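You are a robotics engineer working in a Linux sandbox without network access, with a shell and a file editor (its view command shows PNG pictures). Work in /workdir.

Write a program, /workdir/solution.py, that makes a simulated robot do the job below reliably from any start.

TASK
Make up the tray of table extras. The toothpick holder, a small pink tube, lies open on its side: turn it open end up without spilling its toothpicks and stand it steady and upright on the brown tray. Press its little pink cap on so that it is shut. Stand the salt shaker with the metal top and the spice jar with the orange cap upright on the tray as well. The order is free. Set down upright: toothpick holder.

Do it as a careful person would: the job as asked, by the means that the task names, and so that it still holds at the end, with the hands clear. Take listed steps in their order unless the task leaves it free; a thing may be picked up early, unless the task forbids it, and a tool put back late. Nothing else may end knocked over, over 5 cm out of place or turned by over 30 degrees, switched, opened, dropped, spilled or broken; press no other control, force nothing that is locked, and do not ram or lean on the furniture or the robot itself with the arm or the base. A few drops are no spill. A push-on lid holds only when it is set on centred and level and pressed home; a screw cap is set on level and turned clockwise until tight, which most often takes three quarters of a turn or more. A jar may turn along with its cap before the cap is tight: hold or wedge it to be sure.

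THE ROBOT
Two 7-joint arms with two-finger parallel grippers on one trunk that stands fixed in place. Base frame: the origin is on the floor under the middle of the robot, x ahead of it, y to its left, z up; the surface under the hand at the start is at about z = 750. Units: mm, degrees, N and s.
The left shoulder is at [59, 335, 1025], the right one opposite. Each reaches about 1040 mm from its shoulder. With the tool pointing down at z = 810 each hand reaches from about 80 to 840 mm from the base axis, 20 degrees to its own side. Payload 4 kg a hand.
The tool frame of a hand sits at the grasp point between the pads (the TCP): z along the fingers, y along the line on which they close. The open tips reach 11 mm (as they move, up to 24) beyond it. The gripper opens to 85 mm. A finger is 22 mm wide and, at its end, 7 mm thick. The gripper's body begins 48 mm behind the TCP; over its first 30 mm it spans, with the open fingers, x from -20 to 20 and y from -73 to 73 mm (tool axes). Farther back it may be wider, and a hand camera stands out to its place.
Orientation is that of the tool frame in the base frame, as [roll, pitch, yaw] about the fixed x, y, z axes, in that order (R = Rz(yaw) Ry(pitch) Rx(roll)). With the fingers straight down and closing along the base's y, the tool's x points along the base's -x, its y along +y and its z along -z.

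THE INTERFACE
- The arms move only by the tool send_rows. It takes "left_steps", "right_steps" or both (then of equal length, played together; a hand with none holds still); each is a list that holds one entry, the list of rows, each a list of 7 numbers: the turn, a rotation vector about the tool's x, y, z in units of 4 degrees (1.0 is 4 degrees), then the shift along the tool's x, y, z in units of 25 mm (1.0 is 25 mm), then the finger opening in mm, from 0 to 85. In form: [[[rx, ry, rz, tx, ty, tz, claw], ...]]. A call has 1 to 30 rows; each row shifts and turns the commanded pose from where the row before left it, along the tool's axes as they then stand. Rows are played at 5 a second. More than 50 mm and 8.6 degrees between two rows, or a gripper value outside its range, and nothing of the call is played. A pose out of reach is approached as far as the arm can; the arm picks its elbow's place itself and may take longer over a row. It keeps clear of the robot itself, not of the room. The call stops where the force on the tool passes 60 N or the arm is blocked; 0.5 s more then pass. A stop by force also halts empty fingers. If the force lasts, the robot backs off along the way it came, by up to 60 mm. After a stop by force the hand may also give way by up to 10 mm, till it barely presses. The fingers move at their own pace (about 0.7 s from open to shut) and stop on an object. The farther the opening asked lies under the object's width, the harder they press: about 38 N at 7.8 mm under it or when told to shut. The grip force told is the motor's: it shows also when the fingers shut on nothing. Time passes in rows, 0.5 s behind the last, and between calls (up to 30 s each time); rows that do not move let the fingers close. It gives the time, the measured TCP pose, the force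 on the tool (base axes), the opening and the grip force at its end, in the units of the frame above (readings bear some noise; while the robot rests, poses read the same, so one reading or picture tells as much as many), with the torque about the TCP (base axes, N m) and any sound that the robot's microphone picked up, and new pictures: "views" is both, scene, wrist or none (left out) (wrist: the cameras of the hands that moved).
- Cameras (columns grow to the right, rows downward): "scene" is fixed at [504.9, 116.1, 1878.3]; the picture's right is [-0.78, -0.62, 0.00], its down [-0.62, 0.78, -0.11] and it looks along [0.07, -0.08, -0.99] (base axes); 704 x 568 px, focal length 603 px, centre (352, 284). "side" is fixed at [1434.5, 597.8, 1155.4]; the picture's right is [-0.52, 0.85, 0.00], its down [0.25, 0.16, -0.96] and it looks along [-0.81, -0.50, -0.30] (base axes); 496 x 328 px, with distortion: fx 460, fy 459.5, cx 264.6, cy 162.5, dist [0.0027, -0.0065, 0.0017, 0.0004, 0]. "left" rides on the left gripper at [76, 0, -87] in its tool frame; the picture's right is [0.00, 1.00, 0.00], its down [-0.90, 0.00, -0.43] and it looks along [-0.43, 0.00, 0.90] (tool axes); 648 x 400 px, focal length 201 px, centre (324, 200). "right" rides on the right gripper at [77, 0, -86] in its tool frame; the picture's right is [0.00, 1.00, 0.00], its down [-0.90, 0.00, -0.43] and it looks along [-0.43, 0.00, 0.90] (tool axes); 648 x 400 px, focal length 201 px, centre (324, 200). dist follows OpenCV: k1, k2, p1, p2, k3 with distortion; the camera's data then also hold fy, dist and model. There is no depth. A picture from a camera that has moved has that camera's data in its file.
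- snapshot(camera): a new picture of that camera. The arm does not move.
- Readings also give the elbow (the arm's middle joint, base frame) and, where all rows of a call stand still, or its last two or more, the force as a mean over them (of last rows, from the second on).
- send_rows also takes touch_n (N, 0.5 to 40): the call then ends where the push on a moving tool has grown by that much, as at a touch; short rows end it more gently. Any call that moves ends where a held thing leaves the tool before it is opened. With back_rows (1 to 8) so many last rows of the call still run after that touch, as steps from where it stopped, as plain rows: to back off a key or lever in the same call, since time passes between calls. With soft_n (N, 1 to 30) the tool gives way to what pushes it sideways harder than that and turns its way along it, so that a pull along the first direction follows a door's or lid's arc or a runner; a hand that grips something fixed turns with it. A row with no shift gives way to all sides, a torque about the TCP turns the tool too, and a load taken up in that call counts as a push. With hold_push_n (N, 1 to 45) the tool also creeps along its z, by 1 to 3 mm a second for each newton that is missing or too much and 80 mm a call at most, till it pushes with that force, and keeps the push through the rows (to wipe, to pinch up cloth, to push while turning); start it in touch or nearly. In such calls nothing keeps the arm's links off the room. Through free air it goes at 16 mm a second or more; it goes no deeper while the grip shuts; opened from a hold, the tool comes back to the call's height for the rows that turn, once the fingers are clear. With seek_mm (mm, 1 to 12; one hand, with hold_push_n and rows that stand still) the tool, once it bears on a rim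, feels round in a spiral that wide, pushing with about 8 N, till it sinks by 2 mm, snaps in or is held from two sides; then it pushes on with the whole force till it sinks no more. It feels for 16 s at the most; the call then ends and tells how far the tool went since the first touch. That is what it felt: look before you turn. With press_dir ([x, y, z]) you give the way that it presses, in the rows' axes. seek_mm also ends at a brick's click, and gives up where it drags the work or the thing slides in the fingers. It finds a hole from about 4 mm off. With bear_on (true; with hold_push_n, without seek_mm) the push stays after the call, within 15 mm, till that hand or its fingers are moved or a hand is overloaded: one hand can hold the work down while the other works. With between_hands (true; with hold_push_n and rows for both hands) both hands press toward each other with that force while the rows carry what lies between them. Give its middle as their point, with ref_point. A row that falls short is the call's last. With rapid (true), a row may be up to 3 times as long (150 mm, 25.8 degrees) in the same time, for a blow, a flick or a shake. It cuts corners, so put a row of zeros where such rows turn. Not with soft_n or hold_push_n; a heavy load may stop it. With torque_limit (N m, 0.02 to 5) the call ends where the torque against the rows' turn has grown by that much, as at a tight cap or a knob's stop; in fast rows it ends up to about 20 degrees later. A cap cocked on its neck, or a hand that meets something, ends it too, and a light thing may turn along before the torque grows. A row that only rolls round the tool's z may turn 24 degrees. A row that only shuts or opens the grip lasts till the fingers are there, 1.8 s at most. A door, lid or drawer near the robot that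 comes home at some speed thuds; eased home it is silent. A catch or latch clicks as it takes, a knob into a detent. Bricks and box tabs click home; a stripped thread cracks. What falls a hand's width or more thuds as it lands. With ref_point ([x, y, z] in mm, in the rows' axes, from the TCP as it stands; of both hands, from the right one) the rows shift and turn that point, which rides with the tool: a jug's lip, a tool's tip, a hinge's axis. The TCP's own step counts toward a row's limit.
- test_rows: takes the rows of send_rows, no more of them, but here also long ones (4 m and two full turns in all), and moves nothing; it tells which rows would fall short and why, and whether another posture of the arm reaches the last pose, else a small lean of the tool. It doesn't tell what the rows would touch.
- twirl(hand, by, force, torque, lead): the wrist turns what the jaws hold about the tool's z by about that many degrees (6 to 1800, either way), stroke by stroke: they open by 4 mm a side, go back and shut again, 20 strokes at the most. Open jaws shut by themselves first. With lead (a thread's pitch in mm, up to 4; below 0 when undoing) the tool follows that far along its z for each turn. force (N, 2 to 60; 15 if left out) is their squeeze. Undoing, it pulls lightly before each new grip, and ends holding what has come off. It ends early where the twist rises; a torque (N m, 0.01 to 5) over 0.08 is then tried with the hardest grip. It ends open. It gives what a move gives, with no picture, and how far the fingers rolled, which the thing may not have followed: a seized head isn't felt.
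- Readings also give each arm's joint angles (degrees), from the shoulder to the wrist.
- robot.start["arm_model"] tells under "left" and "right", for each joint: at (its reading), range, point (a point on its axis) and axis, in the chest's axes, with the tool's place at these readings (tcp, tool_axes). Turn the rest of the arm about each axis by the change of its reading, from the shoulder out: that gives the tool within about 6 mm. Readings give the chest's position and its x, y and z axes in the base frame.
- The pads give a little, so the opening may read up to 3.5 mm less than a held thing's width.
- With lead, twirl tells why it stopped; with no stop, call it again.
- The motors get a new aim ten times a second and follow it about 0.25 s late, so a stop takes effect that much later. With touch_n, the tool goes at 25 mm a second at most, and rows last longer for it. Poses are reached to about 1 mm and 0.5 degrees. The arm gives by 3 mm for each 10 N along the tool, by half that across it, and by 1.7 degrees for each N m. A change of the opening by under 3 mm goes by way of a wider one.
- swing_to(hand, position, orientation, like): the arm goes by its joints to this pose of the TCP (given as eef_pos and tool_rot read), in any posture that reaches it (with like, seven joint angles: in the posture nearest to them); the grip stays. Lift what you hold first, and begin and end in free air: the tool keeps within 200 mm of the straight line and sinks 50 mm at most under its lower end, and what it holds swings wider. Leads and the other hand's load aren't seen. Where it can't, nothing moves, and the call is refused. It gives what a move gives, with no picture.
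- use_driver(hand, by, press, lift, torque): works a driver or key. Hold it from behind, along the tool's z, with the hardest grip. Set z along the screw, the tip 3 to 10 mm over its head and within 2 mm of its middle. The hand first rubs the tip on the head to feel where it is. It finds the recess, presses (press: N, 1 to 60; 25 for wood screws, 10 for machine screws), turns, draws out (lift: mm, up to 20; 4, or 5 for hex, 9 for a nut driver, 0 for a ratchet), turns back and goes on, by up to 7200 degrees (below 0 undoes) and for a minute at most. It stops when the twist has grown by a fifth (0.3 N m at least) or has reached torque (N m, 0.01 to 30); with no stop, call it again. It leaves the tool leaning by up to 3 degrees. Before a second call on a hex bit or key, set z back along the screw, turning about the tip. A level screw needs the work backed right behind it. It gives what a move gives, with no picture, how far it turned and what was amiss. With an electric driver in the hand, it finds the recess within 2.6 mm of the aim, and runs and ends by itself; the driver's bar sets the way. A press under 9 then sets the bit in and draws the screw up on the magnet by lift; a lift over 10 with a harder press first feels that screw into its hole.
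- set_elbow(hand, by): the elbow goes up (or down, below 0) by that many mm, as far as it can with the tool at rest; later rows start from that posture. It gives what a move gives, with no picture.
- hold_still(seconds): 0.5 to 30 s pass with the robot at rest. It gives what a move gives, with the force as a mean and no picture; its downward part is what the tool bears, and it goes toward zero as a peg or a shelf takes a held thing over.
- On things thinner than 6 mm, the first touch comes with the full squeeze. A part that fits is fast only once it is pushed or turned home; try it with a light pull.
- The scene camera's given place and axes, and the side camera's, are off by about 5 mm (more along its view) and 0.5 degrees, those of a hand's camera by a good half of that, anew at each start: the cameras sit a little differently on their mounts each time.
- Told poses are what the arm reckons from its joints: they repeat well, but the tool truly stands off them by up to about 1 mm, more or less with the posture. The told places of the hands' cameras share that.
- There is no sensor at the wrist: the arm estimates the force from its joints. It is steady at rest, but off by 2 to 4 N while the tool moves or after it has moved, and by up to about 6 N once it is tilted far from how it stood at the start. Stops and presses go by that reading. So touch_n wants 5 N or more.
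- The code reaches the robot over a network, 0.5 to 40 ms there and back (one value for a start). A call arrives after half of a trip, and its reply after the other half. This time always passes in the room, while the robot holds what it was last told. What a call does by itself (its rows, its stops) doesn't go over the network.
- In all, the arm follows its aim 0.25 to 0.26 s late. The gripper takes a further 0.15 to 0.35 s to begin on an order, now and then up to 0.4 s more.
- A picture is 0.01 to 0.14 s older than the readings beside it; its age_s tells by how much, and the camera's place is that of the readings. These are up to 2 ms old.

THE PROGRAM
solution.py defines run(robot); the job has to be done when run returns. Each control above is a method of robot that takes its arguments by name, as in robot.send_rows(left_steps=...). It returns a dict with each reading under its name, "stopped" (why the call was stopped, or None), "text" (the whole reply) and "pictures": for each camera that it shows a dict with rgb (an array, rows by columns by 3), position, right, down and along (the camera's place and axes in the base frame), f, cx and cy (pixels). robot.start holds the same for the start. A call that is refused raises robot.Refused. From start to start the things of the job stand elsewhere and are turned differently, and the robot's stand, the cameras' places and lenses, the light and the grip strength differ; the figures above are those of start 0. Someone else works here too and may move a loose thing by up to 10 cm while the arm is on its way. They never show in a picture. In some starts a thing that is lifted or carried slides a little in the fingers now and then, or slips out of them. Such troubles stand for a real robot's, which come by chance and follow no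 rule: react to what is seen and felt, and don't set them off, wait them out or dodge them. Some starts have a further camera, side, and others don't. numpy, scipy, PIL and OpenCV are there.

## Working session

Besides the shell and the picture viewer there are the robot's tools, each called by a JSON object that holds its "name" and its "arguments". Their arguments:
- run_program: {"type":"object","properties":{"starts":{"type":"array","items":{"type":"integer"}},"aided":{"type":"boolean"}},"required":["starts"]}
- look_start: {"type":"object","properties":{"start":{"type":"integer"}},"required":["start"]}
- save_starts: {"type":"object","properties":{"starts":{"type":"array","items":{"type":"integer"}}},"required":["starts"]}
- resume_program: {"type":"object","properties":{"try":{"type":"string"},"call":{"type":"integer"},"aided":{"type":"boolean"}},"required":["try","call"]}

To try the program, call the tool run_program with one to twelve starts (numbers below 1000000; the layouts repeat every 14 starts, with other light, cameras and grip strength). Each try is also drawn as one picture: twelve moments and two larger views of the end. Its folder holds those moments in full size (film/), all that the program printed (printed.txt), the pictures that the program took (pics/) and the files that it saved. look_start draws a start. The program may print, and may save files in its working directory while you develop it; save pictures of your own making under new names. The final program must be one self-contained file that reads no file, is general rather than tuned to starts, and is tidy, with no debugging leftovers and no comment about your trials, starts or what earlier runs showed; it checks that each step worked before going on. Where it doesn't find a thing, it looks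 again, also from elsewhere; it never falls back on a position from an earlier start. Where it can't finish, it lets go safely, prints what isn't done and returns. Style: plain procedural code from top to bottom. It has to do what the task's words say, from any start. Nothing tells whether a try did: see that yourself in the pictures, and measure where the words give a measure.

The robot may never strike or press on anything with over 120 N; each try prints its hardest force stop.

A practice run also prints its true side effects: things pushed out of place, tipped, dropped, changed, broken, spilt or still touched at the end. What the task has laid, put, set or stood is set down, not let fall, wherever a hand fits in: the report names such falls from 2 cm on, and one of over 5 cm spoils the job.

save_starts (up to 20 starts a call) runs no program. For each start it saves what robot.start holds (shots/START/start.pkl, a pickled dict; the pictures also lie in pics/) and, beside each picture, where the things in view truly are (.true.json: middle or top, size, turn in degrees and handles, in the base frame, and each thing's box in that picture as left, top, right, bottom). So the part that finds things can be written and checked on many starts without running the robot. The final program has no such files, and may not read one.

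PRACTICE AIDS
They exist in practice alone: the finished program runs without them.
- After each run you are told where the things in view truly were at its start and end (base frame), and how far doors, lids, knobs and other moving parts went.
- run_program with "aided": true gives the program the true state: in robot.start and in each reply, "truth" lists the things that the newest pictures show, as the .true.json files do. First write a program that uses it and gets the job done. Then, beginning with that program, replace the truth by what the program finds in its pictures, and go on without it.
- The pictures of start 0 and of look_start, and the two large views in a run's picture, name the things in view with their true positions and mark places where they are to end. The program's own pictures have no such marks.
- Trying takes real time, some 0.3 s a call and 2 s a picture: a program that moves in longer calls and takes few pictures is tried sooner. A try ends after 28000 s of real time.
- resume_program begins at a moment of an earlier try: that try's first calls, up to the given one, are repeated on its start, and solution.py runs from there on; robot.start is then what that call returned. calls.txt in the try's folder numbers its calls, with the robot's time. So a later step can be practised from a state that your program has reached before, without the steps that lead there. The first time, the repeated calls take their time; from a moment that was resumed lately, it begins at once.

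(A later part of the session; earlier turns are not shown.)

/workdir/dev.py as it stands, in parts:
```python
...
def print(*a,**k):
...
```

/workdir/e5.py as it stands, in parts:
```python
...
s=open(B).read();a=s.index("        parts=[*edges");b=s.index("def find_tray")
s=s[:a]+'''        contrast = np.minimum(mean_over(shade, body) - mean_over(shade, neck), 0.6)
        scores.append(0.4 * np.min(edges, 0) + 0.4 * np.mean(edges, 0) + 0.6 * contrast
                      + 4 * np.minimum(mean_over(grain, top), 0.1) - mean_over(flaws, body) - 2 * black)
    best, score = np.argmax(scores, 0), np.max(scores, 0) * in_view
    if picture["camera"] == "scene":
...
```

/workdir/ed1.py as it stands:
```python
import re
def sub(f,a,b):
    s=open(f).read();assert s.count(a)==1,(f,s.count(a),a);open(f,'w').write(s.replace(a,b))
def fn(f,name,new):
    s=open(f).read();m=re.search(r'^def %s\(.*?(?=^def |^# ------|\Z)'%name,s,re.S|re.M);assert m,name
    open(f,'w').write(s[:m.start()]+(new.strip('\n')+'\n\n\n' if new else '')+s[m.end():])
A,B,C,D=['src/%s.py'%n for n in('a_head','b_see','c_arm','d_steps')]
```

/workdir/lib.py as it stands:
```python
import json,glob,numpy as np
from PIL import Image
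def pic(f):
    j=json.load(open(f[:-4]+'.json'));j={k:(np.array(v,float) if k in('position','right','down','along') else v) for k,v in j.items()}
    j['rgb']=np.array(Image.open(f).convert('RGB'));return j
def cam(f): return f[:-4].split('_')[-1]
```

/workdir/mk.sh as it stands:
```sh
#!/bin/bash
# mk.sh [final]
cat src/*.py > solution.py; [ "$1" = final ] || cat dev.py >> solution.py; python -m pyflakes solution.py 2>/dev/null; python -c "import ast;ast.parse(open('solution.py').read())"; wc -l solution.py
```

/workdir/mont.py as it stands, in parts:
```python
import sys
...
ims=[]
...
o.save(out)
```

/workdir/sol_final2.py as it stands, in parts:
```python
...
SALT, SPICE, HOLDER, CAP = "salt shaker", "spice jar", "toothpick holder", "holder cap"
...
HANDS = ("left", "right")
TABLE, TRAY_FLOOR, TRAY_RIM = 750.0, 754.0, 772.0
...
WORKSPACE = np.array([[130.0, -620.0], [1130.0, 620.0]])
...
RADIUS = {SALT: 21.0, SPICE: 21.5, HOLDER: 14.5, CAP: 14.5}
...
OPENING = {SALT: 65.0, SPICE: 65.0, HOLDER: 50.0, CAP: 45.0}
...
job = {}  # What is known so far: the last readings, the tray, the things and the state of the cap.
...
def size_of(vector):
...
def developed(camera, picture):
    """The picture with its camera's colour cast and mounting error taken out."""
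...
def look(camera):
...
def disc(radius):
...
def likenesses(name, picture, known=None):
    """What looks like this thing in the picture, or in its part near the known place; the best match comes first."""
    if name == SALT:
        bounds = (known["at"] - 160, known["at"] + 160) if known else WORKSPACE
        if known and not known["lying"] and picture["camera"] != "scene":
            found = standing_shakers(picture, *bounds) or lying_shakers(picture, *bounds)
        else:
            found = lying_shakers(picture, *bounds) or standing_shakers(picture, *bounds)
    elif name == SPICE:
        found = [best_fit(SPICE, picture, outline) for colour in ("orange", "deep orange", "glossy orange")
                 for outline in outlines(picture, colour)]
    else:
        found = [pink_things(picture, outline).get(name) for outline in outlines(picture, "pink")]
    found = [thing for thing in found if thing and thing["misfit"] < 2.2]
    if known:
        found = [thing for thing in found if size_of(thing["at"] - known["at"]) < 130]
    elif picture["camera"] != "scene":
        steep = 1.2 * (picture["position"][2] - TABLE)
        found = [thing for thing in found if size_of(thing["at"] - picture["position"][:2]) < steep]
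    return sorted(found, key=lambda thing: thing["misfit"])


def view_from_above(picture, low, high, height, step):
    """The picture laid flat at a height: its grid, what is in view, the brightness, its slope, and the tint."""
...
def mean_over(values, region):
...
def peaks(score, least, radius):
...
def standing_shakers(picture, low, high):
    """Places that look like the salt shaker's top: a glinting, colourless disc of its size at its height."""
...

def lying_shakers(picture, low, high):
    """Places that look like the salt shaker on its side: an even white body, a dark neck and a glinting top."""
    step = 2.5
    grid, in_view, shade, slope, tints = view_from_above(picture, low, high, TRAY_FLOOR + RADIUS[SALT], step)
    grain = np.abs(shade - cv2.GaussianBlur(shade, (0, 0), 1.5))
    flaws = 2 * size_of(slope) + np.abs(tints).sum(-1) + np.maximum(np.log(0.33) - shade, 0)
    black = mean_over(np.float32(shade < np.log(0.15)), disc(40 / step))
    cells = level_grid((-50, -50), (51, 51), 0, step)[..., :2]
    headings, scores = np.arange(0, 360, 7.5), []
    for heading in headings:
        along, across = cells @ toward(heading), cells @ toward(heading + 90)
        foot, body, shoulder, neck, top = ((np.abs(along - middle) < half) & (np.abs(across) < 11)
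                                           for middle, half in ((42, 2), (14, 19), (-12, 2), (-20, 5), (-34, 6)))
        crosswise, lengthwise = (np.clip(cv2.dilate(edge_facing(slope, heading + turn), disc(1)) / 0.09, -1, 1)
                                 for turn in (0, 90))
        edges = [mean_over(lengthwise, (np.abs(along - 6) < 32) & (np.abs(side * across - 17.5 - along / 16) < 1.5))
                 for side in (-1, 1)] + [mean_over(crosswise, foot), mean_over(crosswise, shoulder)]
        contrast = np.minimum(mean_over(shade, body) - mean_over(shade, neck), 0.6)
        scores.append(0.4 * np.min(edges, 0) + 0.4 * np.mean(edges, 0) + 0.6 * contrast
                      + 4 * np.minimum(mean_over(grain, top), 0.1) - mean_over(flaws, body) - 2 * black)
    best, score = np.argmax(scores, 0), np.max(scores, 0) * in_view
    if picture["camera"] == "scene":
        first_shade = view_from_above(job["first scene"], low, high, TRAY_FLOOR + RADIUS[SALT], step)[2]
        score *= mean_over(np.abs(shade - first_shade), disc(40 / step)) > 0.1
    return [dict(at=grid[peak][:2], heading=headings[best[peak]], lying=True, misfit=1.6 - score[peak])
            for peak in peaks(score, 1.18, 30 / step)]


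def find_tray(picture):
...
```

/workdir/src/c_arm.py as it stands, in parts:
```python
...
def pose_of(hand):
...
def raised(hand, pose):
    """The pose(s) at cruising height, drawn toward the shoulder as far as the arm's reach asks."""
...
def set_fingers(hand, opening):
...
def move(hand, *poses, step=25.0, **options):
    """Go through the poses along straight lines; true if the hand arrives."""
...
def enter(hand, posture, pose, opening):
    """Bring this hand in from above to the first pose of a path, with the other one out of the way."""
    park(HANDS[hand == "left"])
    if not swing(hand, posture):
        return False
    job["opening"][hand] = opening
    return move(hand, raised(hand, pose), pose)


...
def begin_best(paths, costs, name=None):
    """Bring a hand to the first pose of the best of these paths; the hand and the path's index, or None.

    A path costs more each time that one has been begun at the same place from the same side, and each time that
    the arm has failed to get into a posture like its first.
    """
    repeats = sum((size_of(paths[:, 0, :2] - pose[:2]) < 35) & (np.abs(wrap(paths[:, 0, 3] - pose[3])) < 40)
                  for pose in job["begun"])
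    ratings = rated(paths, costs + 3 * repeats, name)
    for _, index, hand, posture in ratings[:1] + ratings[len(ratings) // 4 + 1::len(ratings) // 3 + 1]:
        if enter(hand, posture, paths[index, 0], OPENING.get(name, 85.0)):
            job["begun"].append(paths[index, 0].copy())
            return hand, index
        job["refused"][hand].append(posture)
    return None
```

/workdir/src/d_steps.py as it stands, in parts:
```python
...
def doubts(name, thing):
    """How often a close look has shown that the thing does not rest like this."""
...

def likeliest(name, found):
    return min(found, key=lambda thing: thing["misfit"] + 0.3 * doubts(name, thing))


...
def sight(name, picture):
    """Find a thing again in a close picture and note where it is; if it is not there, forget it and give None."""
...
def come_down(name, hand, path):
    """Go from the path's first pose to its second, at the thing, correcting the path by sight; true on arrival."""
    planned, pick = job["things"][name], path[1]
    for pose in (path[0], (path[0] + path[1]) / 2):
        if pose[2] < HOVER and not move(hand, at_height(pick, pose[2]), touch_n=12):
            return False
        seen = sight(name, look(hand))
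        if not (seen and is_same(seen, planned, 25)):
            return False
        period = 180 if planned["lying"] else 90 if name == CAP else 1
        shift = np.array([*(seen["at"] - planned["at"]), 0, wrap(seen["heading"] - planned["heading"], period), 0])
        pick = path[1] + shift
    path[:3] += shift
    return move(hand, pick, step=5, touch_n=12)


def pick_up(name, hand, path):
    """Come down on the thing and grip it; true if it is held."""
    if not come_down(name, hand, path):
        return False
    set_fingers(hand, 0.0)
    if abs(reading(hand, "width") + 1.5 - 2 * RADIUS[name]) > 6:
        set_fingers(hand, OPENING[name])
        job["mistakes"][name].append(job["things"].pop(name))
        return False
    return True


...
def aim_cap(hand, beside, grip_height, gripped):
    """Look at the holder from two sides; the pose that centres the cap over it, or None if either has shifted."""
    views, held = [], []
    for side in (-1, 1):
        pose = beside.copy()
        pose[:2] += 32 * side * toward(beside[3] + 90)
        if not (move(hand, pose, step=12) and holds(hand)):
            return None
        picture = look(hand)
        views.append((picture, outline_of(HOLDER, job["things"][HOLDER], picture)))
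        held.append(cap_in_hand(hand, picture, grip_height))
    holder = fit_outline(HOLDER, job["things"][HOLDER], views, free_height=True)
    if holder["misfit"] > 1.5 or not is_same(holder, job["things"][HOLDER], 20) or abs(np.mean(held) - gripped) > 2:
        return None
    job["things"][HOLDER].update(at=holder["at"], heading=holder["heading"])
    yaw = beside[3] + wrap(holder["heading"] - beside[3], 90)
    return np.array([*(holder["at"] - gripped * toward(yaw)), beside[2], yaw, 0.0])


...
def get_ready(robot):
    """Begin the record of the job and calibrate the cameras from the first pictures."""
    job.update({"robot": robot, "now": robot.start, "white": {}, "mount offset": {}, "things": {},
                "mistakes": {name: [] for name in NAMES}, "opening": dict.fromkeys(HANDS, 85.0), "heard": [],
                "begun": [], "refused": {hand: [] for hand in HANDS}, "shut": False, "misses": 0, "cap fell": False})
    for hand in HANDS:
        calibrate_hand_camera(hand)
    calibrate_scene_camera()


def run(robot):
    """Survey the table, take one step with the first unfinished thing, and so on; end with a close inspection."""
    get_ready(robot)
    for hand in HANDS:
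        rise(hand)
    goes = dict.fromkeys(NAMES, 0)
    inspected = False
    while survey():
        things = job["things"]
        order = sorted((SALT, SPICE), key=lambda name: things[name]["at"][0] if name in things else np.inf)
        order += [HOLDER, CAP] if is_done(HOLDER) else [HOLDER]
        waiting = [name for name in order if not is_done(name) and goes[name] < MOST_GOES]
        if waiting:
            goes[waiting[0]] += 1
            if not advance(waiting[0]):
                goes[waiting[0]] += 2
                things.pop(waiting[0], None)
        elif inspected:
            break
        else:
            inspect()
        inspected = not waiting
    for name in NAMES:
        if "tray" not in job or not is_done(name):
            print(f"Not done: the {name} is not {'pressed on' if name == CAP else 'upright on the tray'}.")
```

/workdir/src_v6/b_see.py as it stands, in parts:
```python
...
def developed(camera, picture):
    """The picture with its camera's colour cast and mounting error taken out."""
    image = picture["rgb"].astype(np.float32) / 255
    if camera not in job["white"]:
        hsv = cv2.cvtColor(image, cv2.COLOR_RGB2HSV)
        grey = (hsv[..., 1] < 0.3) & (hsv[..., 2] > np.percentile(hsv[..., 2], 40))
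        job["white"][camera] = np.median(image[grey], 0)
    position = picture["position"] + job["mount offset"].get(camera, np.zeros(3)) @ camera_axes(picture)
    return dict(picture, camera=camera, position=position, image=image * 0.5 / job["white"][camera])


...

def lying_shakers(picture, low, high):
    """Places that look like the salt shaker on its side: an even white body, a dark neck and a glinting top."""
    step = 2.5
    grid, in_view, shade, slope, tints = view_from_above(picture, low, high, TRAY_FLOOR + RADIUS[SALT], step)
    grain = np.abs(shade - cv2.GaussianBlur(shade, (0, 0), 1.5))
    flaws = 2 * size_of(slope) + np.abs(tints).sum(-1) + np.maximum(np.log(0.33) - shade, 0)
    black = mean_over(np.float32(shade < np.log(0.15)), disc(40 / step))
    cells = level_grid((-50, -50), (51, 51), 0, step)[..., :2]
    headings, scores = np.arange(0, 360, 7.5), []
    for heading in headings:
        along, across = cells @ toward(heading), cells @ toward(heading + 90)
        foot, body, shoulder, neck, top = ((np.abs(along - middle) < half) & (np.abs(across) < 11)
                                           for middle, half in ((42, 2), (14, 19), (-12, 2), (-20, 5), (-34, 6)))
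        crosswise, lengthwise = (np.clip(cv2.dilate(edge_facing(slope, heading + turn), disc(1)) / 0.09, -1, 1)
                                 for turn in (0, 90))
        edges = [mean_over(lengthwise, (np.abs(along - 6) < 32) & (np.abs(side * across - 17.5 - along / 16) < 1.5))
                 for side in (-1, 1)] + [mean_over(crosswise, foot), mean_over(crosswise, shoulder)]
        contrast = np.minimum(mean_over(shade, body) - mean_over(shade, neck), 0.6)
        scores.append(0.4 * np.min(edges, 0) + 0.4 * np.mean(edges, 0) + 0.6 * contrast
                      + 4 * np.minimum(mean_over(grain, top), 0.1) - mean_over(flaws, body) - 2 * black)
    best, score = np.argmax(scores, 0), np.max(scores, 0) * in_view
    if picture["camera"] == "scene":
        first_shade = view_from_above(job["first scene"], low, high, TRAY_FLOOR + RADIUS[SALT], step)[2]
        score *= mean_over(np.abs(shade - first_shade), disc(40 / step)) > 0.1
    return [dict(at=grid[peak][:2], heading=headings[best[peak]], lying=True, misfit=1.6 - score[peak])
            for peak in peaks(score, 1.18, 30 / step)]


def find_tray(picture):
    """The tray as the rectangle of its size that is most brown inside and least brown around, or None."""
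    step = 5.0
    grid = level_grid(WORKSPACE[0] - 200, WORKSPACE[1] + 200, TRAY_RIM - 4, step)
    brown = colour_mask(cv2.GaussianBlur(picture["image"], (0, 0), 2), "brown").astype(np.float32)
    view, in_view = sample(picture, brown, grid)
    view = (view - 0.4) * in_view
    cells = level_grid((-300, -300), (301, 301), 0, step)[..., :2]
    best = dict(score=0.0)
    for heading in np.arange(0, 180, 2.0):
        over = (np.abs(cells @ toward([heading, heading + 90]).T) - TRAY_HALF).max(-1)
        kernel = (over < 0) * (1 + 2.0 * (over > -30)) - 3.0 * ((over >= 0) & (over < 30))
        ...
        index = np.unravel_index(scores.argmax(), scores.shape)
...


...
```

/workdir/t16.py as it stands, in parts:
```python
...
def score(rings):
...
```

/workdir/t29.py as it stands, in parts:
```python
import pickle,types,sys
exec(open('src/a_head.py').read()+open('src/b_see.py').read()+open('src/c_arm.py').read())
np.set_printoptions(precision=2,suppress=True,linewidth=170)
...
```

```bash
cd /workdir; sed 's/^ *//; s/  */ /g; s/ r-*0.0//' runs/049_start2015/log.txt | cut -c1-200 | head -75
```

```text
TRUE #0 t185 holder 379 -211 764 90 y -45.0
TRUE #0 t185 tray 431 140 761 0 y -95.0
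TRUE #0 t185 salt 364 211 773 93 y 24.0
TRUE #0 t185 spice 892 207 800 0 y -77.0
mount {'left': array([ 1.1, 1. , -2.6]), 'right': array([-0.9, 0.9, 4.4]), 'scene': array([13.5, -5.7, 1.3])}
tray [435. 135.] h84 m0.89
#1 t185 ADVANCE salt [362.5 210. ] LYING h300 m0.26
rated 0 ok 0.0s 
rated 123 ok 3.0s cost 18.5 r q[68, 35, -23, 70, 60, 96, -113] pick [372, 119, 781, -19, 50] put [388, 114, 809, -19, -40] lift 16
rated 294 ok 5.6s cost 24.8 l q[28, 7, 2, 89, 5, 91, 34] pick [363, 209, 783, 300, -9] put [383, 115, 783, 341, -9] lift 30
#5 t216 sight salt [360. 210.] LYING h300 m0.35
#7 t219 sight salt None
#7 t219 pick_up False [361.1 208.5 838.7 -59.9 -9. ] w 65.5
#11 t229 ADVANCE salt [362.5 210. ] LYING h300 m0.26
rated 0 ok 0.0s 
rated 118 ok 2.8s cost 15.6 r q[-165, -60, 105, 48, 7, 110, 95] pick [380, 140, 781, 170, 50] put [363, 142, 809, 170, -40] lift 16
rated 283 ok 5.5s cost 24.8 l q[-3, 1, -24, 95, -1, 82, -141] pick [362, 210, 781, 480, -2] put [369, 141, 781, 350, -2] lift 30
#16 t256 sight salt [370. 202.5] LYING h285 m0.22
TRUE #17 t259 cap 560 -190 755 0 y -90.0
#18 t259 sight salt [367.5 200. ] LYING h285 m0.24
INHAND #20 salt [12.5 -1.2 9.6] tilt 93 w 39.2 at [363. 211. 772.]
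#20 t265 pick_up True [367.3 199.6 782. 104.7 -2.1] w 39.2
#33 t281 send_rows l [368.3 141.9 782.1] F [0.2, 0.9, 1.3] w 39.2 stopped in row 22 (left hand): touch 
#36 t284 sight salt [374. 139.] LYING h165 m0.18
#39 t290 ADVANCE salt [374. 139.] LYING h165 m0.18
rated 1 ok 0.0s cost 27.5 r q[25, 50, -33, 46, -22, 110, 109] pick [385, 136, 781, 165, 50] put [368, 141, 809, 165, -40] lift 16
#43 t308 sight salt [374. 141.5] LYING h165 m0.25
#45 t312 sight salt [371.5 141.5] LYING h172 m0.32
INHAND #47 salt [-4.5 0.3 7. ] tilt 93 w 39.2 at [380. 139. 773.]
#47 t317 pick_up True [382.4 138.3 781. 172.5 50. ] w 39.2
TRUE #58 t331 salt 374 138 798 0 y -70.0
#60 t333 sight salt None
#65 t345 ADVANCE salt [ 505. -535.] LYING h300 m0.42
rated 120 ok 3.0s cost 17.2 r q[68, 37, -23, 68, 61, 94, -110] pick [382, 139, 781, -16, 50] put [398, 134, 809, -16, -40] lift 16
rated 118 ok 3.3s cost 89.1 r q[-28, 31, -1, 55, -4, 101, 147] pick [506, -536, 778, 480, 9] put [458, 192, 782, 500, 9] lift 67
#69 t370 send_rows r [ 525.7 -535.9 946.7] F [2.2, 2.8, 3.6] w 73.3 stopped in row 10 (right hand): the force on the tool passed its limit at 71 N (the readings are from after th ['stops so far: 1, th
#70 t372 send_rows r [ 527.5 -536.1 1098.2] F [0.7, 1.0, 0.0] w 65.5 None ['stops so far: 1, the hardest at 71 N']
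#71 t373 hold_still r [ 527.4 -536.4 1097.8] F [0.5, 1.0, 0.6] w 65.5 None ['stops so far: 1, the hardest at 71 N']
#72 t374 swing_to r [ 505.5 -535.6 1100.4] F [1.1, 1.5, 1.1] w 65.5 None ['stops so far: 1, the hardest at 71 N']
#73 t378 send_rows r [ 524.7 -536.2 956.5] F [1.1, 2.2, 8.4] w 77.6 stopped in row 10 (right hand): the force on the tool passed its limit at 71 N (the readings are from after th ['stops so far: 2, th
#74 t380 send_rows r [ 524.6 -537. 1097.8] F [1.4, 1.2, 1.3] w 65.2 None ['stops so far: 2, the hardest at 71 N']
#75 t381 swing_to r [ 504.6 -536.5 1100.2] F [0.6, 1.7, 1.8] w 65.2 None ['stops so far: 2, the hardest at 71 N']
#76 t385 send_rows r [ 521.2 -537.8 958.3] F [0.9, 2.2, 9.4] w 77.2 stopped in row 10 (right hand): the force on the tool passed its limit at 76 N (the readings are from after th ['stops so far: 3, th
#77 t387 send_rows r [ 519.2 -537.1 1098.7] F [0.6, -0.4, 0.3] w 65.5 None ['stops so far: 3, the hardest at 76 N']
#78 t390 swing_to r [ 518.1 -537.4 1092.7] F [2.0, 0.2, 1.1] w 65.5 None ['stops so far: 3, the hardest at 76 N']
#79 t393 swing_to r [ 514.4 -539.5 1092.2] F [1.6, 0.4, 0.9] w 65.5 None ['stops so far: 3, the hardest at 76 N']
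#80 t396 swing_to r [ 509.2 -538.9 1094.9] F [0.5, -0.7, 1.7] w 65.5 None ['stops so far: 3, the hardest at 76 N']
#81 t400 swing_to r [ 502.8 -531.5 1100. ] F [1.6, -0.6, 2.6] w 65.5 None ['stops so far: 3, the hardest at 76 N']
#82 t404 send_rows r [ 518.9 -534.4 957.4] F [1.8, -0.4, 9.5] w 77.2 stopped in row 10 (right hand): the force on the tool passed its limit at 72 N (the readings are from after th ['stops so far: 4, t
NEARER
rated 131 ok 3.5s cost 67.9 r q[-21, 21, 2, 71, 3, 83, -37] pick [505, -534, 778, 300, 6] put [480, -269, 778, 259, 6] lift 67
#83 t409 send_rows r [ 518. -534.3 1098.1] F [1.1, 0.0, 2.5] w 65.5 None ['stops so far: 4, the hardest at 76 N']
#84 t411 swing_to r [ 504.6 -533.9 1099.6] F [0.7, 0.1, 0.4] w 65.5 None ['stops so far: 4, the hardest at 76 N']
#85 t415 send_rows r [ 529.7 -532.9 953. ] F [0.4, 0.2, 7.0] w 77.9 stopped in row 10 (right hand): the force on the tool passed its limit at 65 N (the readings are from after th ['stops so far: 5, th
#86 t417 send_rows r [ 529. -532.1 1099.4] F [0.8, 0.2, 0.7] w 65.2 None ['stops so far: 5, the hardest at 76 N']
#87 t420 swing_to r [ 524.6 -520.2 1113.6] F [1.7, 0.3, 0.3] w 65.2 None ['stops so far: 5, the hardest at 76 N']
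#88 t424 swing_to r [ 518. -519.8 1112.7] F [2.2, 0.0, 0.2] w 65.2 None ['stops so far: 5, the hardest at 76 N']
#89 t427 swing_to r [ 506.2 -536.6 1100. ] F [1.2, 0.7, 0.5] w 65.2 None ['stops so far: 5, the hardest at 76 N']
#90 t430 send_rows r [ 522.7 -530.5 949.2] F [4.0, 3.7, 4.7] w 72.0 stopped in row 10 (right hand): the force on the tool passed its limit at 83 N (the readings are from after th ['stops so far: 6, th
#91 t432 send_rows r [ 523.5 -531.6 1097.4] F [2.3, 1.3, 1.3] w 65.2 None ['stops so far: 6, the hardest at 83 N']
#92 t434 hold_still r [ 523.6 -531.9 1096.9] F [2.1, 1.5, 1.0] w 65.5 None ['stops so far: 6, the hardest at 83 N']
#93 t435 swing_to r [ 504.7 -535.2 1100. ] F [1.6, 1.4, 0.4] w 65.5 None ['stops so far: 6, the hardest at 83 N']
#94 t437 send_rows r [ 523.1 -531. 947.8] F [0.0, 2.2, 5.7] w 72.4 stopped in row 10 (right hand): the force on the tool passed its limit at 81 N (the readings are from after th ['stops so far: 7, the
#95 t440 send_rows r [ 523.8 -532.8 1097.7] F [0.6, -0.3, 2.1] w 65.5 None ['stops so far: 7, the hardest at 83 N']
#96 t441 hold_still r [ 523.8 -532.8 1097.4] F [0.6, -0.1, 1.8] w 65.5 None ['stops so far: 7, the hardest at 83 N']
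#97 t443 swing_to r [ 504.3 -533.6 1100.2] F [1.0, 1.7, 0.9] w 65.5 None ['stops so far: 7, the hardest at 83 N']
#98 t446 send_rows r [ 524.3 -532.8 946.4] F [-0.8, 1.8, 6.4] w 72.4 stopped in row 10 (right hand): the force on the tool passed its limit at 75 N (the readings are from after th ['stops so far: 8, t
ROLL
rated 139 ok 1.2s cost 41.7 r q[-38, 29, -22, 60, 8, 95, -41] pick [505, -535, 799, 300, -4] put [482, -549, 799, 300, -4] lift 0
#99 t449 send_rows r [ 525.2 -532.4 1099.6] F [0.5, -0.5, 1.2] w 65.5 None ['stops so far: 8, the hardest at 83 N']
#100 t452 swing_to r [ 516.4 -535.8 1096. ] F [0.8, -0.4, 1.3] w 65.5 None ['stops so far: 8, the hardest at 83 N']
#101 t456 swing_to r [ 509.3 -536.9 1097. ] F [1.4, 0.0, 1.7] w 65.5 None ['stops so far: 8, the hardest at 83 N']
#102 t459 swing_to r [ 505.2 -535.3 1100. ] F [1.3, 0.6, 1.3] w 65.5 None ['stops so far: 8, the hardest at 83 N']
#103 t462 send_rows r [ 519.8 -531.5 947.7] F [-0.5, 2.3, 5.8] w 73.3 stopped in row 10 (right hand): the force on the tool passed its limit at 80 N (the readings are from after th ['stops so far: 9, 
#104 t464 send_rows r [ 519.1 -531.8 1100.4] F [0.9, 0.1, 0.5] w 65.2 None ['stops so far: 9, the hardest at 83 N']
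```

View /workdir/runs/049_start2015/film.png

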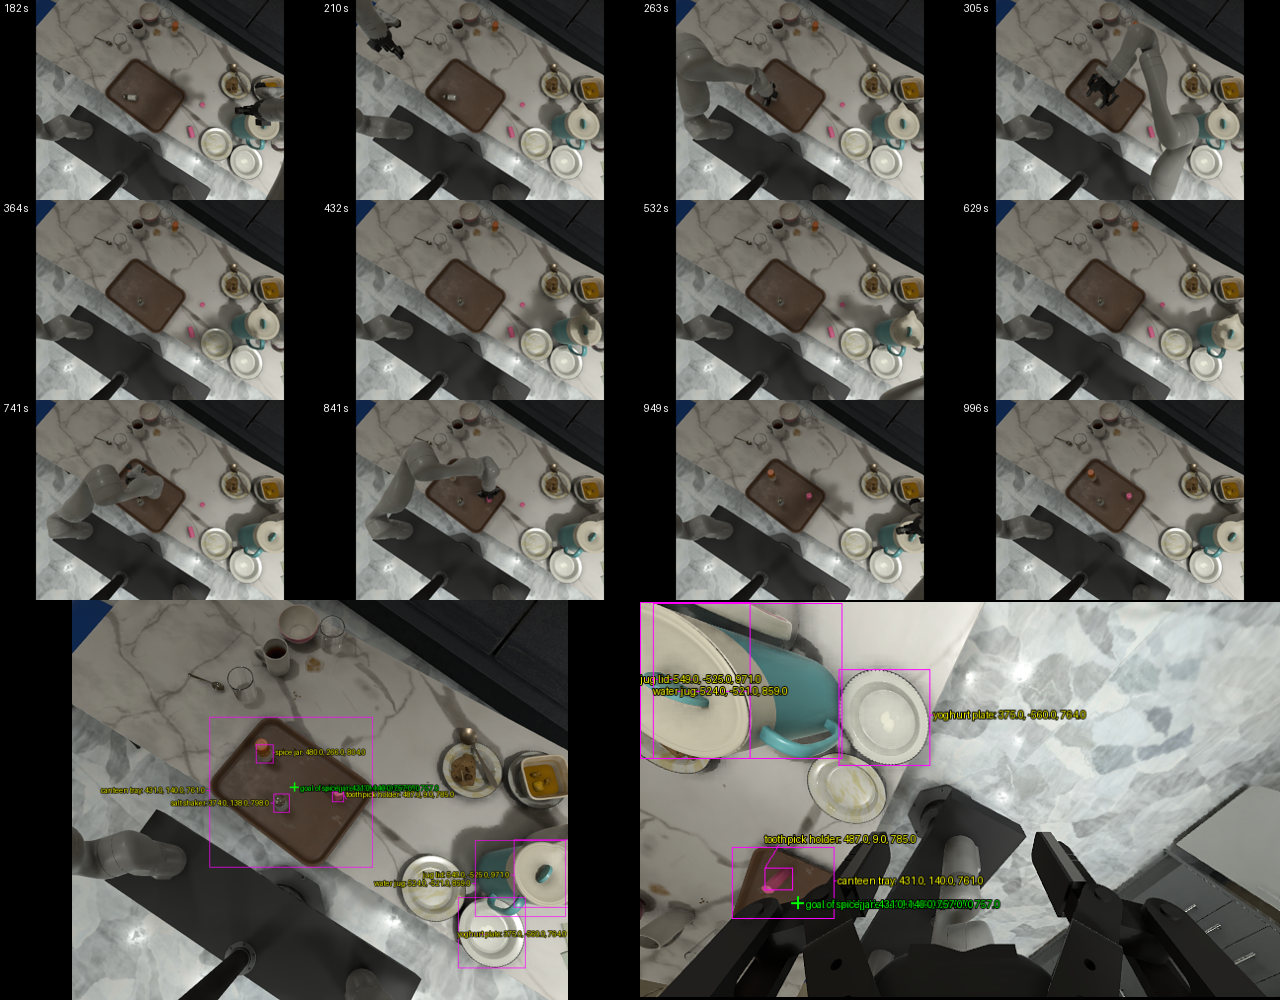

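```bash
cd /workdir; ls runs/049_start2015/pics | grep png | head -24 | tr '\n' ' '; cat t32.py | head -30
```

```text
111_scene.png 112_scene.png 117_left.png 119_left.png 124_scene.png 130_left.png 132_left.png 152_left.png 155_scene.png 160_right.png 162_right.png 178_right.png 184_scene.png 245_scene.png 313_scene.png 316_left.png 319_scene.png 323_left.png 325_left.png 347_left.png 351_scene.png 356_right.png 364_left.png 373_left.png import sys,time
from lib import *
exec(''.join(open('src/%s.py'%n).read() for n in('a_head','b_see','c_arm','d_steps')))
np.set_printoptions(precision=1,suppress=True)
job.update({"white":{}, "mount offset":{}, "shut":False,"tray":dict(at=np.array([605.,220]),heading=90.)})
if __name__=="__main__":
  for f in ('237_left','239_left','250_left','261_left','233_scene'):
    P=developed(cam(f+'.png'),pic('runs/032_start126/pics/%s.png'%f))
    print(f,[(o.min(0).round(),o.max(0).round()) for o in outlines(P,'pink')])
    for n in (CAP,HOLDER): print('   ',n,[(t['at'],t['lying'],round(t['misfit'],2)) for t in likenesses(n,P)])
```

```bash
cd /workdir; R=runs/049_start2015/pics; rm -f v/m.png; python mont.py v/m.png 2 1 $R/178_right.png $R/184_scene.png $R/119_left.png runs/046_start2015/pics/013_scene.png; cat > t36.py <<'E'
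from t32 import *
job['tray']=dict(at=np.array([435.,135]),heading=84.)
job['mount offset']={'left': np.array([ 1.1, 1. , -2.6]), 'right': np.array([-0.9, 0.9, 4.4]), 'scene': np.array([13.5, -5.7, 1.3])}
R='runs/049_start2015/pics/'
for c in ('left','right','scene'): developed(c,pic('runs/046_start2015/pics/000_%s.png'%c))
job['first scene']=developed('scene',pic('runs/046_start2015/pics/013_scene.png'))
f=lambda l:[(t['at'],t['heading'],round(t['misfit'],2)) for t in l]
for n in ('184_scene','178_right','119_left'):
    P=developed(n[4:],pic(R+n+'.png'));b=WORKSPACE if 'scene' in n else (np.array([210.,-20]),np.array([530.,300]))
    print(n,'ly',f(lying_shakers(P,*b)),'st',f(standing_shakers(P,*b)))
E
python t36.py
```

```text
184_scene ly [(array([ 505., -535.]), np.float64(300.0), np.float64(0.42))] st [(array([374.5, 133. ]), 0.0, np.float64(0.17)), (array([577. , 485.5]), 0.0, np.float64(0.37))]
178_right ly [] st []
119_left ly [] st []
```

View /workdir/v/m.png

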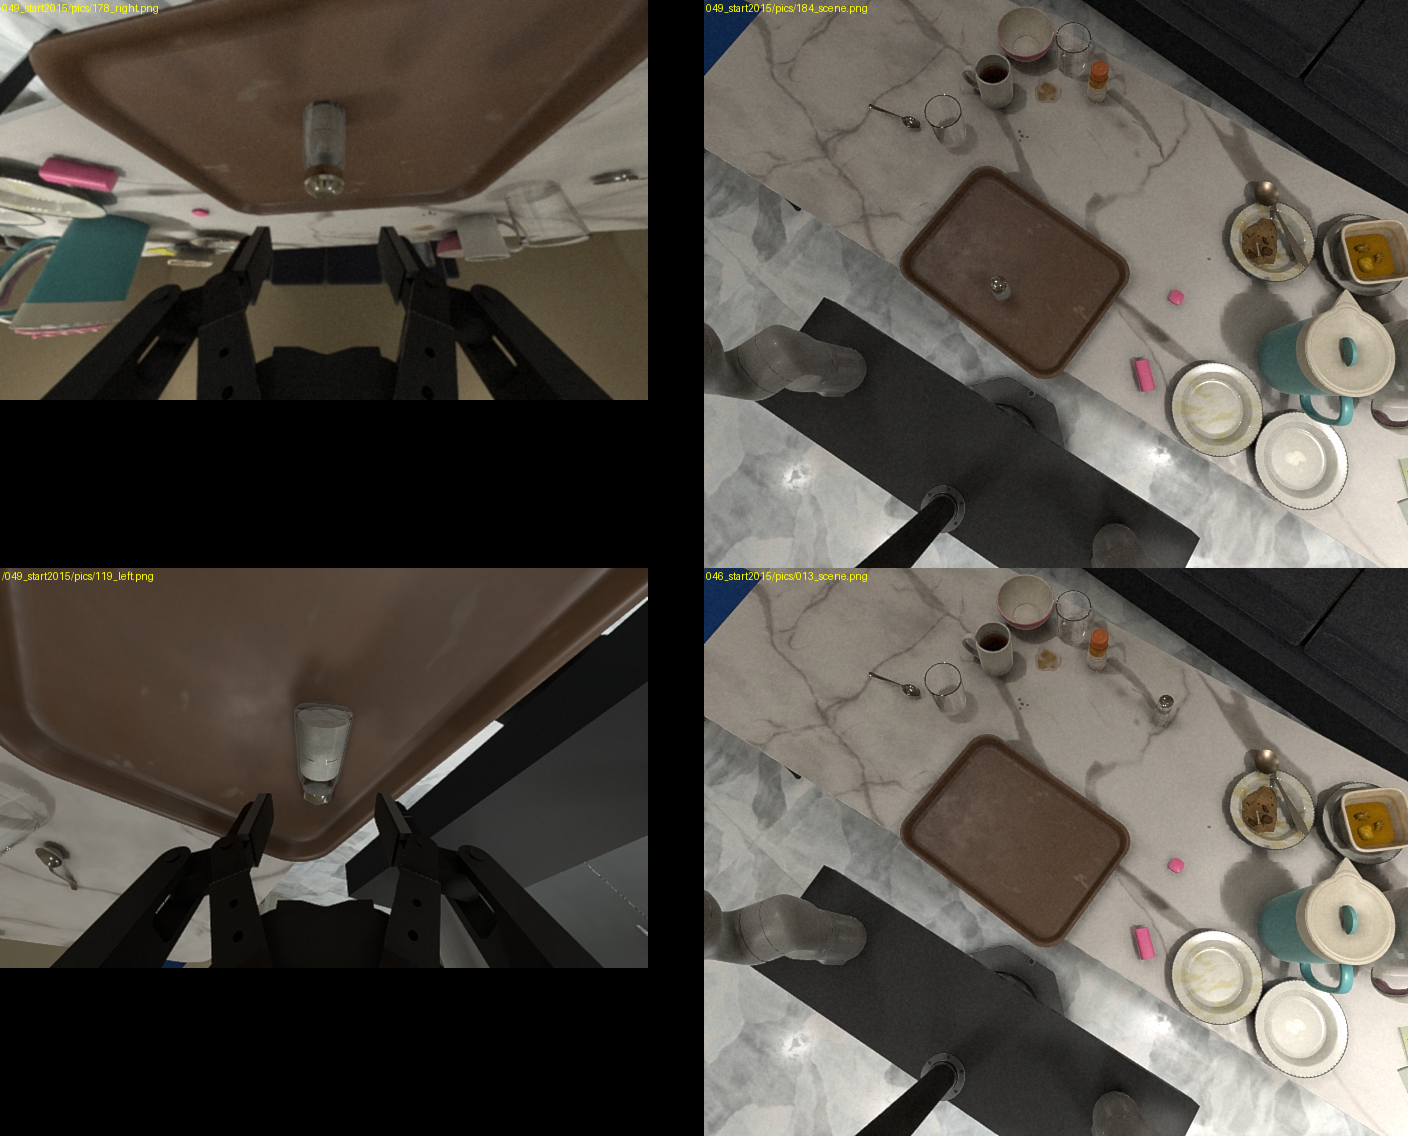

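```bash
cd /workdir; cat > t37.py <<'E'
from t32 import *
import glob
src=open('src/b_see.py').read()
i=src.index('def lying_shakers');j=src.index('def find_tray')
exec(src[i:j].replace('1.18','0.85'))
job['tray']=dict(at=np.array([435.,135]),heading=84.)
job['mount offset']={'left': np.array([ 1.1, 1. , -2.6]), 'right': np.array([-0.9, 0.9, 4.4]), 'scene': np.array([13.5, -5.7, 1.3])}
for c in ('left','right','scene'): developed(c,pic('runs/046_start2015/pics/000_%s.png'%c))
job['first scene']=developed('scene',pic('runs/046_start2015/pics/013_scene.png'))
f=lambda l:[(t['at'].round().tolist(),float(t['heading']),round(float(1.6-t['misfit']),2)) for t in sorted(l,key=lambda t:t['misfit'])]
for n in sorted(glob.glob('runs/046_start2015/pics/[0-4]*t.png'))[6:50]+glob.glob('runs/049_start2015/pics/1[1-6]*t.png'):
    P=developed(cam(n),pic(n));b=(np.array([230.,20]),np.array([550.,340]))
    print(n[-13:-4],'z%.0f'%P['position'][2],'dn%.2f'%P['along'][2],f(lying_shakers(P,*b)))
E
python t37.py
```

```text
083_right z1006 dn-0.99 [([278.0, 338.0], 195.0, 0.92)]
086_right z949 dn-0.99 []
115_right z1003 dn-1.00 [([360.0, 208.0], 300.0, 1.39), ([265.0, 238.0], 90.0, 0.9)]
117_right z948 dn-1.00 [([360.0, 208.0], 300.0, 1.38)]
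130_right z1004 dn-1.00 [([385.0, 128.0], 315.0, 1.4)]
148_right z1004 dn-1.00 [([385.0, 130.0], 315.0, 1.4)]
150_right z948 dn-1.00 [([382.0, 130.0], 315.0, 1.36)]
160_right z1005 dn-1.00 [([400.0, 180.0], 315.0, 1.41)]
180_right z1006 dn-0.99 [([400.0, 180.0], 315.0, 1.4)]
182_right z950 dn-0.99 [([400.0, 178.0], 322.5, 1.34)]
192_right z1006 dn-0.99 [([380.0, 200.0], 322.5, 1.37)]
/213_left z976 dn-0.85 [([382.0, 202.0], 315.0, 1.28)]
/215_left z919 dn-0.85 [([375.0, 202.0], 322.5, 1.14)]
/224_left z976 dn-0.86 [([378.0, 205.0], 322.5, 1.29)]
/227_left z919 dn-0.85 [([375.0, 202.0], 322.5, 1.18)]
245_right z957 dn-0.76 [([402.0, 180.0], 315.0, 1.3)]
248_right z901 dn-0.76 [([400.0, 182.0], 315.0, 1.11)]
267_right z1004 dn-1.00 [([408.0, 172.0], 315.0, 1.42)]
269_right z946 dn-1.00 [([408.0, 172.0], 315.0, 1.37)]
278_right z1002 dn-1.00 [([400.0, 168.0], 315.0, 1.41)]
295_right z960 dn-0.78 [([395.0, 175.0], 315.0, 1.28)]
298_right z904 dn-0.78 [([392.0, 178.0], 315.0, 1.15)]
306_right z1003 dn-1.00 [([400.0, 168.0], 315.0, 1.43)]
308_right z947 dn-1.00 [([400.0, 170.0], 307.5, 1.37)]
318_right z1002 dn-1.00 [([365.0, 158.0], 315.0, 1.4)]
/337_left z976 dn-0.85 [([368.0, 160.0], 307.5, 1.32)]
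/339_left z920 dn-0.86 [([360.0, 162.0], 315.0, 1.23)]
/349_left z977 dn-0.86 [([408.0, 202.0], 315.0, 1.3)]
/358_left z972 dn-0.83 [([415.0, 195.0], 315.0, 1.44)]
/360_left z917 dn-0.84 [([415.0, 192.0], 315.0, 1.42)]
/370_left z973 dn-0.83 [([382.0, 150.0], 315.0, 1.44)]
386_right z998 dn-0.99 [([378.0, 150.0], 315.0, 1.4)]
388_right z943 dn-0.99 [([378.0, 152.0], 307.5, 1.37)]
/415_left z985 dn-0.90 [([380.0, 148.0], 315.0, 1.3)]
/417_left z927 dn-0.90 [([380.0, 148.0], 315.0, 1.24)]
/427_left z983 dn-0.90 [([392.0, 192.0], 307.5, 1.33)]
/435_left z1012 dn-0.91 []
/437_left z971 dn-0.91 []
/459_left z1011 dn-0.90 []
469_right z998 dn-0.89 []
/477_left z1002 dn-0.90 []
/485_left z975 dn-0.85 []
/487_left z916 dn-0.85 []
/152_left z982 dn-0.89 [([372.0, 140.0], 165.0, 1.43)]
/117_left z970 dn-0.82 [([360.0, 210.0], 300.0, 1.25)]
/130_left z981 dn-0.89 [([370.0, 202.0], 285.0, 1.38)]
162_right z949 dn-0.91 [([370.0, 140.0], 172.5, 1.28)]
160_right z1006 dn-0.91 [([372.0, 140.0], 172.5, 1.36)]
/119_left z915 dn-0.82 [([355.0, 215.0], 300.0, 1.09)]
/132_left z925 dn-0.89 [([368.0, 200.0], 285.0, 1.36)]
```

```bash
cd /workdir; cat > ed13.py <<'E'
from ed1 import *
sub(B,'''    if name == SALT:
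        bounds = (known["at"] - 160, known["at"] + 160) if known else WORKSPACE
        if known and not known["lying"] and picture["camera"] != "scene":
            found = standing_shakers(picture, *bounds) or lying_shakers(picture, *bounds)
        else:
            found = lying_shakers(picture, *bounds) or standing_shakers(picture, *bounds)
''','''    if name == SALT:
        found = shakers(picture, known)
''')
sub(B,'''        first_shade = view_from_above(job["first scene"], low, high, TRAY_FLOOR + RADIUS[SALT], step)[2]
        score *= mean_over(np.abs(shade - first_shade), disc(40 / step)) > 0.1
    return [dict(at=grid[peak][:2], heading=headings[best[peak]], lying=True, misfit=1.6 - score[peak])
            for peak in peaks(score, 1.18, 30 / step)]

''','''        change = shade - view_from_above(job["first scene"], low, high, TRAY_FLOOR + RADIUS[SALT], step)[2]
        score *= mean_over(np.abs(change - np.median(change)), disc(40 / step)) > 0.1
    return [dict(at=grid[peak][:2], heading=headings[best[peak]], lying=True, misfit=1.6 - score[peak])
            for peak in peaks(score, least, 30 / step)]


def shakers(picture, known):
    """Places that look like the salt shaker.  In a close picture it is first sought as it is known to rest."""
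    bounds = (known["at"] - 160, known["at"] + 160) if known else WORKSPACE
    if known and picture["camera"] != "scene":
        if known["lying"]:
            return lying_shakers(picture, *bounds, least=1.05) or standing_shakers(picture, *bounds)
        return standing_shakers(picture, *bounds) or lying_shakers(picture, *bounds)
    lying = lying_shakers(picture, *bounds)
    return lying + [thing for thing in standing_shakers(picture, *bounds)
                    if all(size_of(thing["at"] - other["at"]) > 90 for other in lying)]

''')
sub(B,'def lying_shakers(picture, low, high):','def lying_shakers(picture, low, high, least=1.18):')
sub(C,'''    return move(hand, raised(hand, pose), pose)
''','''    return move(hand, raised(hand, pose)) and move(hand, pose, touch_n=12)
''')
sub(C,'''        job["refused"][hand].append(posture)
''','''        job["refused"][hand].append(posture)
        if job["now"]["stopped"]:
            break
''')
sub(C,'''    the arm has failed to get into a posture like its first.
''','''    the arm has failed to come in by a posture like its first.
''')
fn(D,'likeliest','''
def forget(name):
    """Note that a thing does not rest as was thought."""
    if name in job["things"]:
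        job["mistakes"][name].append(job["things"].pop(name))


def likeliest(name, found):
    """The best match, with less trust in those that are doubted or far from where the thing was last let go."""
    def distrust(thing):
        away = size_of(thing["at"] - job["released"].get(name, thing["at"]))
        return thing["misfit"] + 0.3 * doubts(name, thing) + min(away / 1000, 0.3)

    return min(found, key=distrust)
''')
sub(D,'''        job["mistakes"][name].append(job["things"].pop(name))
        return False
''','''        forget(name)
        return False
''')
sub(D,'''    set_fingers(hand, OPENING[name])
    back = changed''','''    set_fingers(hand, OPENING[name])
    job["released"][name] = pose_of(hand)[:2]
    back = changed''')
sub(D,'''        sight(name, look(hand))
    else:''','''        picture = look(hand)
        if name != SALT or shakers(picture, job["things"][name]):  # From the side the shaker is hard to make out.
            sight(name, picture)
    else:''')
sub(D,'''                things.pop(waiting[0], None)
''','''                forget(waiting[0])
''')
sub(D,'''"begun": [], "refused": {hand: [] for hand in HANDS}, "shut": False, "misses": 0, "cap fell": False})''','''"begun": [], "refused": {hand: [] for hand in HANDS}, "released": {},
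                "shut": False, "misses": 0, "cap fell": False})''')
E
python ed13.py; ./mk.sh final; python chk.py; ./mk.sh; python t36.py
```

```text
1321 solution.py
unused top ['run']
move unused set() undefined {'step'} shadows set()
long [] blank3 0
1412 solution.py
184_scene ly [] st [(array([374.5, 133. ]), 0.0, np.float64(0.17)), (array([577. , 485.5]), 0.0, np.float64(0.37))]
178_right ly [] st []
119_left ly [] st []
```

{"name": "resume_program", "arguments": {"try": "046_start2015", "call": 85, "aided": true}}

```text
start 2015: the program ran to its end; ended at 634 s after 206 calls; force stops 0; side effects: none; picture: runs/050_start2015/film.png
truly, at the start (base frame, mm): toothpick holder middle [379.0, -211.0, 764.0], turned -45.0 degrees; canteen tray middle [431.0, 139.0, 761.0], turned -95.0 degrees; salt shaker middle [845.0, 10.0, 794.0], turned 156.0 degrees; spice jar middle [892.0, 207.0, 800.0], turned -77.0 degrees; jug lid middle [582.0, -452.0, 970.0], turned 28.0 degrees; holder cap middle [560.0, -190.0, 755.0], turned -90.0 degrees; water jug middle [560.0, -464.0, 859.0], turned 28.0 degrees; curry plate middle [396.0, -367.0, 764.0], turned -50.0 degrees; tumbler middle [630.0, 445.0, 796.0], turned -90.0 degrees; chicken scrap middle [730.0, -282.0, 765.0], turned -117.0 degrees; chicken bone middle [745.0, -289.0, 766.0], turned -142.0 degrees; chicken scrap middle [751.0, -309.0, 767.0], turned -70.0 degrees; flatbread piece middle [765.0, -292.0, 758.0]; chicken scrap middle [772.0, -295.0, 765.0], turned -105.0 degrees; bread plate middle [775.0, -305.0, 764.0], turned -80.0 degrees; mug middle [765.0, 425.0, 797.0], turned 110.0 degrees
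truly, at the end (base frame, mm): toothpick holder middle [467.0, 10.0, 785.0], turned -137.0 degrees; canteen tray middle [431.0, 140.0, 761.0], turned -95.0 degrees; salt shaker middle [377.0, 114.0, 798.0], turned 103.0 degrees; spice jar middle [500.0, 277.0, 804.0], turned -70.0 degrees; jug lid middle [582.0, -452.0, 970.0], turned 28.0 degrees; yoghurt plate middle [396.0, -555.0, 764.0], turned -15.0 degrees
END #205 t634 cpu 52 True misses 0
```

```bash
cd /workdir; sed 's/^ *//; s/  */ /g; s/ r-*0.0//' runs/050_start2015/log.txt | cut -c1-170 | sed -n 6,36p; cat an.sh; for r in runs/046_*; do echo -n "$r: $(wc -l < $r/calls.txt) calls, $(ls $r/pics/*scene.png | wc -l) scenes; "; done
```

```text
tray [435. 135.] h84 m0.89
#1 t185 ADVANCE salt [362.5 210. ] LYING h300 m0.26
rated 0 ok 0.0s 
rated 123 ok 1.7s cost 18.5 r q[68, 35, -23, 70, 60, 96, -113] pick [372, 119, 781, -19, 50] put [388, 114, 809, -19, -40] lift 16
rated 294 ok 3.3s cost 24.8 l q[28, 7, 2, 89, 5, 91, 34] pick [363, 209, 783, 300, -9] put [383, 115, 783, 341, -9] lift 30
#6 t214 sight salt [357.5 212.5] LYING h300 m0.36
#8 t217 sight salt [360. 210.] LYING h300 m0.51
TRUE #9 t220 cap 560 -190 755 0 y -90.0
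INHAND #10 salt [ 1.9 -0.5 10.1] tilt 93 w 37.6 at [361. 209. 772.]
#10 t222 pick_up True [360.5 209. 782.3 -60. -9.3] w 37.6
#16 t233 send_rows l [383.1 115.5 782.3] F [1.6, -0.8, 1.4] w 37.6 stopped in row 25 (left hand): touch 
#19 t236 sight salt [377.3 115.6] LYING h338 m0.33
#23 t245 ADVANCE salt [377.3 115.6] LYING h338 m0.33
rated 1 ok 0.0s cost 11.4 r q[69, 37, -22, 67, 59, 99, -114] pick [367, 120, 781, 338, 50] put [383, 113, 809, 338, -40] lift 16
#29 t268 sight salt [387.3 115.6] LYING h330 m0.22
#31 t272 sight salt [387.3 113.1] LYING h345 m0.27
INHAND #33 salt [-2.1 -1.3 10.7] tilt 93 w 38.9 at [384. 117. 773.]
#33 t276 pick_up True [377.1 117.6 781.5 -15.2 50. ] w 38.9
#43 t288 send_rows r [383.2 112.9 806.3] F [1.8, 0.5, 1.5] w 38.9 stopped in row 15 (right hand): touch 
TRUE #44 t289 salt 377 114 798 0 y 103.0
#50 t300 ADVANCE spice [886.9 200.9] h43 m0.64
rated 282 ok 2.9s cost 27.6 l q[6, 46, -36, 45, 56, 77, -62] pick [887, 201, 814, 29, 36] put [499, 275, 818, 36, 36] lift 34
#55 t320 sight spice [892.3 204.8] h-3 m0.44
#57 t323 sight spice [892.6 205.3] h46 m0.58
INHAND #59 spice [-7.1 -0.2 10.8] tilt 0 w 41.6 at [893. 206. 800.]
#59 t328 pick_up True [892.6 205.6 812.9 29. 36. ] w 41.6
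#75 t348 send_rows l [499.4 275. 816.7] F [1.5, 1.0, 1.6] w 41.6 stopped in row 25 (left hand): touch 
#78 t351 sight spice [500.4 275. ] h46 m0.59
#82 t360 ADVANCE holder [ 378.2 -210.8] LYING h43 m0.75
rated 69 ok 0.2s cost 6.8 r q[14, -4, 2, 100, 1, 85, -157] pick [331, -275, 917, -145, 1] put [331, -275, 917, -145, 1] lift 0
#88 t381 sight holder [ 378.3 -211.2] LYING h224 m0.39
#!/bin/bash
# an.sh PREFIX : anomalies per run
for r in runs/$1_*; do L=$r/log.txt; echo "${r#runs/} adv $(grep -c ADVANCE $L) ref $(grep -c REFUSED $L) short $(grep -c 'MOVE SHORT' $L) tips $(grep -c FINGERTIPS $L) none $(grep -c 'sight.*None\|aim None' $L) pf $(grep -c 'pick_up False' $L) left $(grep -c 'held thing left' $L) blocked $(grep -c 'blocked\|out of reach' $L) search $(grep -c SEARCH $L) shade $(grep mouth_shade $L | awk '{printf "%s ",$3}')" | sed 's/ [a-z]* 0\b//g'; done
runs/046_start2005: 185 calls, 8 scenes; runs/046_start2006: 191 calls, 8 scenes; runs/046_start2007: 179 calls, 8 scenes; runs/046_start2008: 181 calls, 8 scenes; runs/046_start2009: 222 calls, 10 scenes; runs/046_start2010: 188 calls, 8 scenes; runs/046_start2011: 195 calls, 9 scenes; runs/046_start2012: 207 calls, 9 scenes; runs/046_start2013: 185 calls, 8 scenes; runs/046_start2014: 195 calls, 9 scenes; runs/046_start2015: 478 calls, 23 scenes; runs/046_start2016: 194 calls, 8 scenes; 
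```

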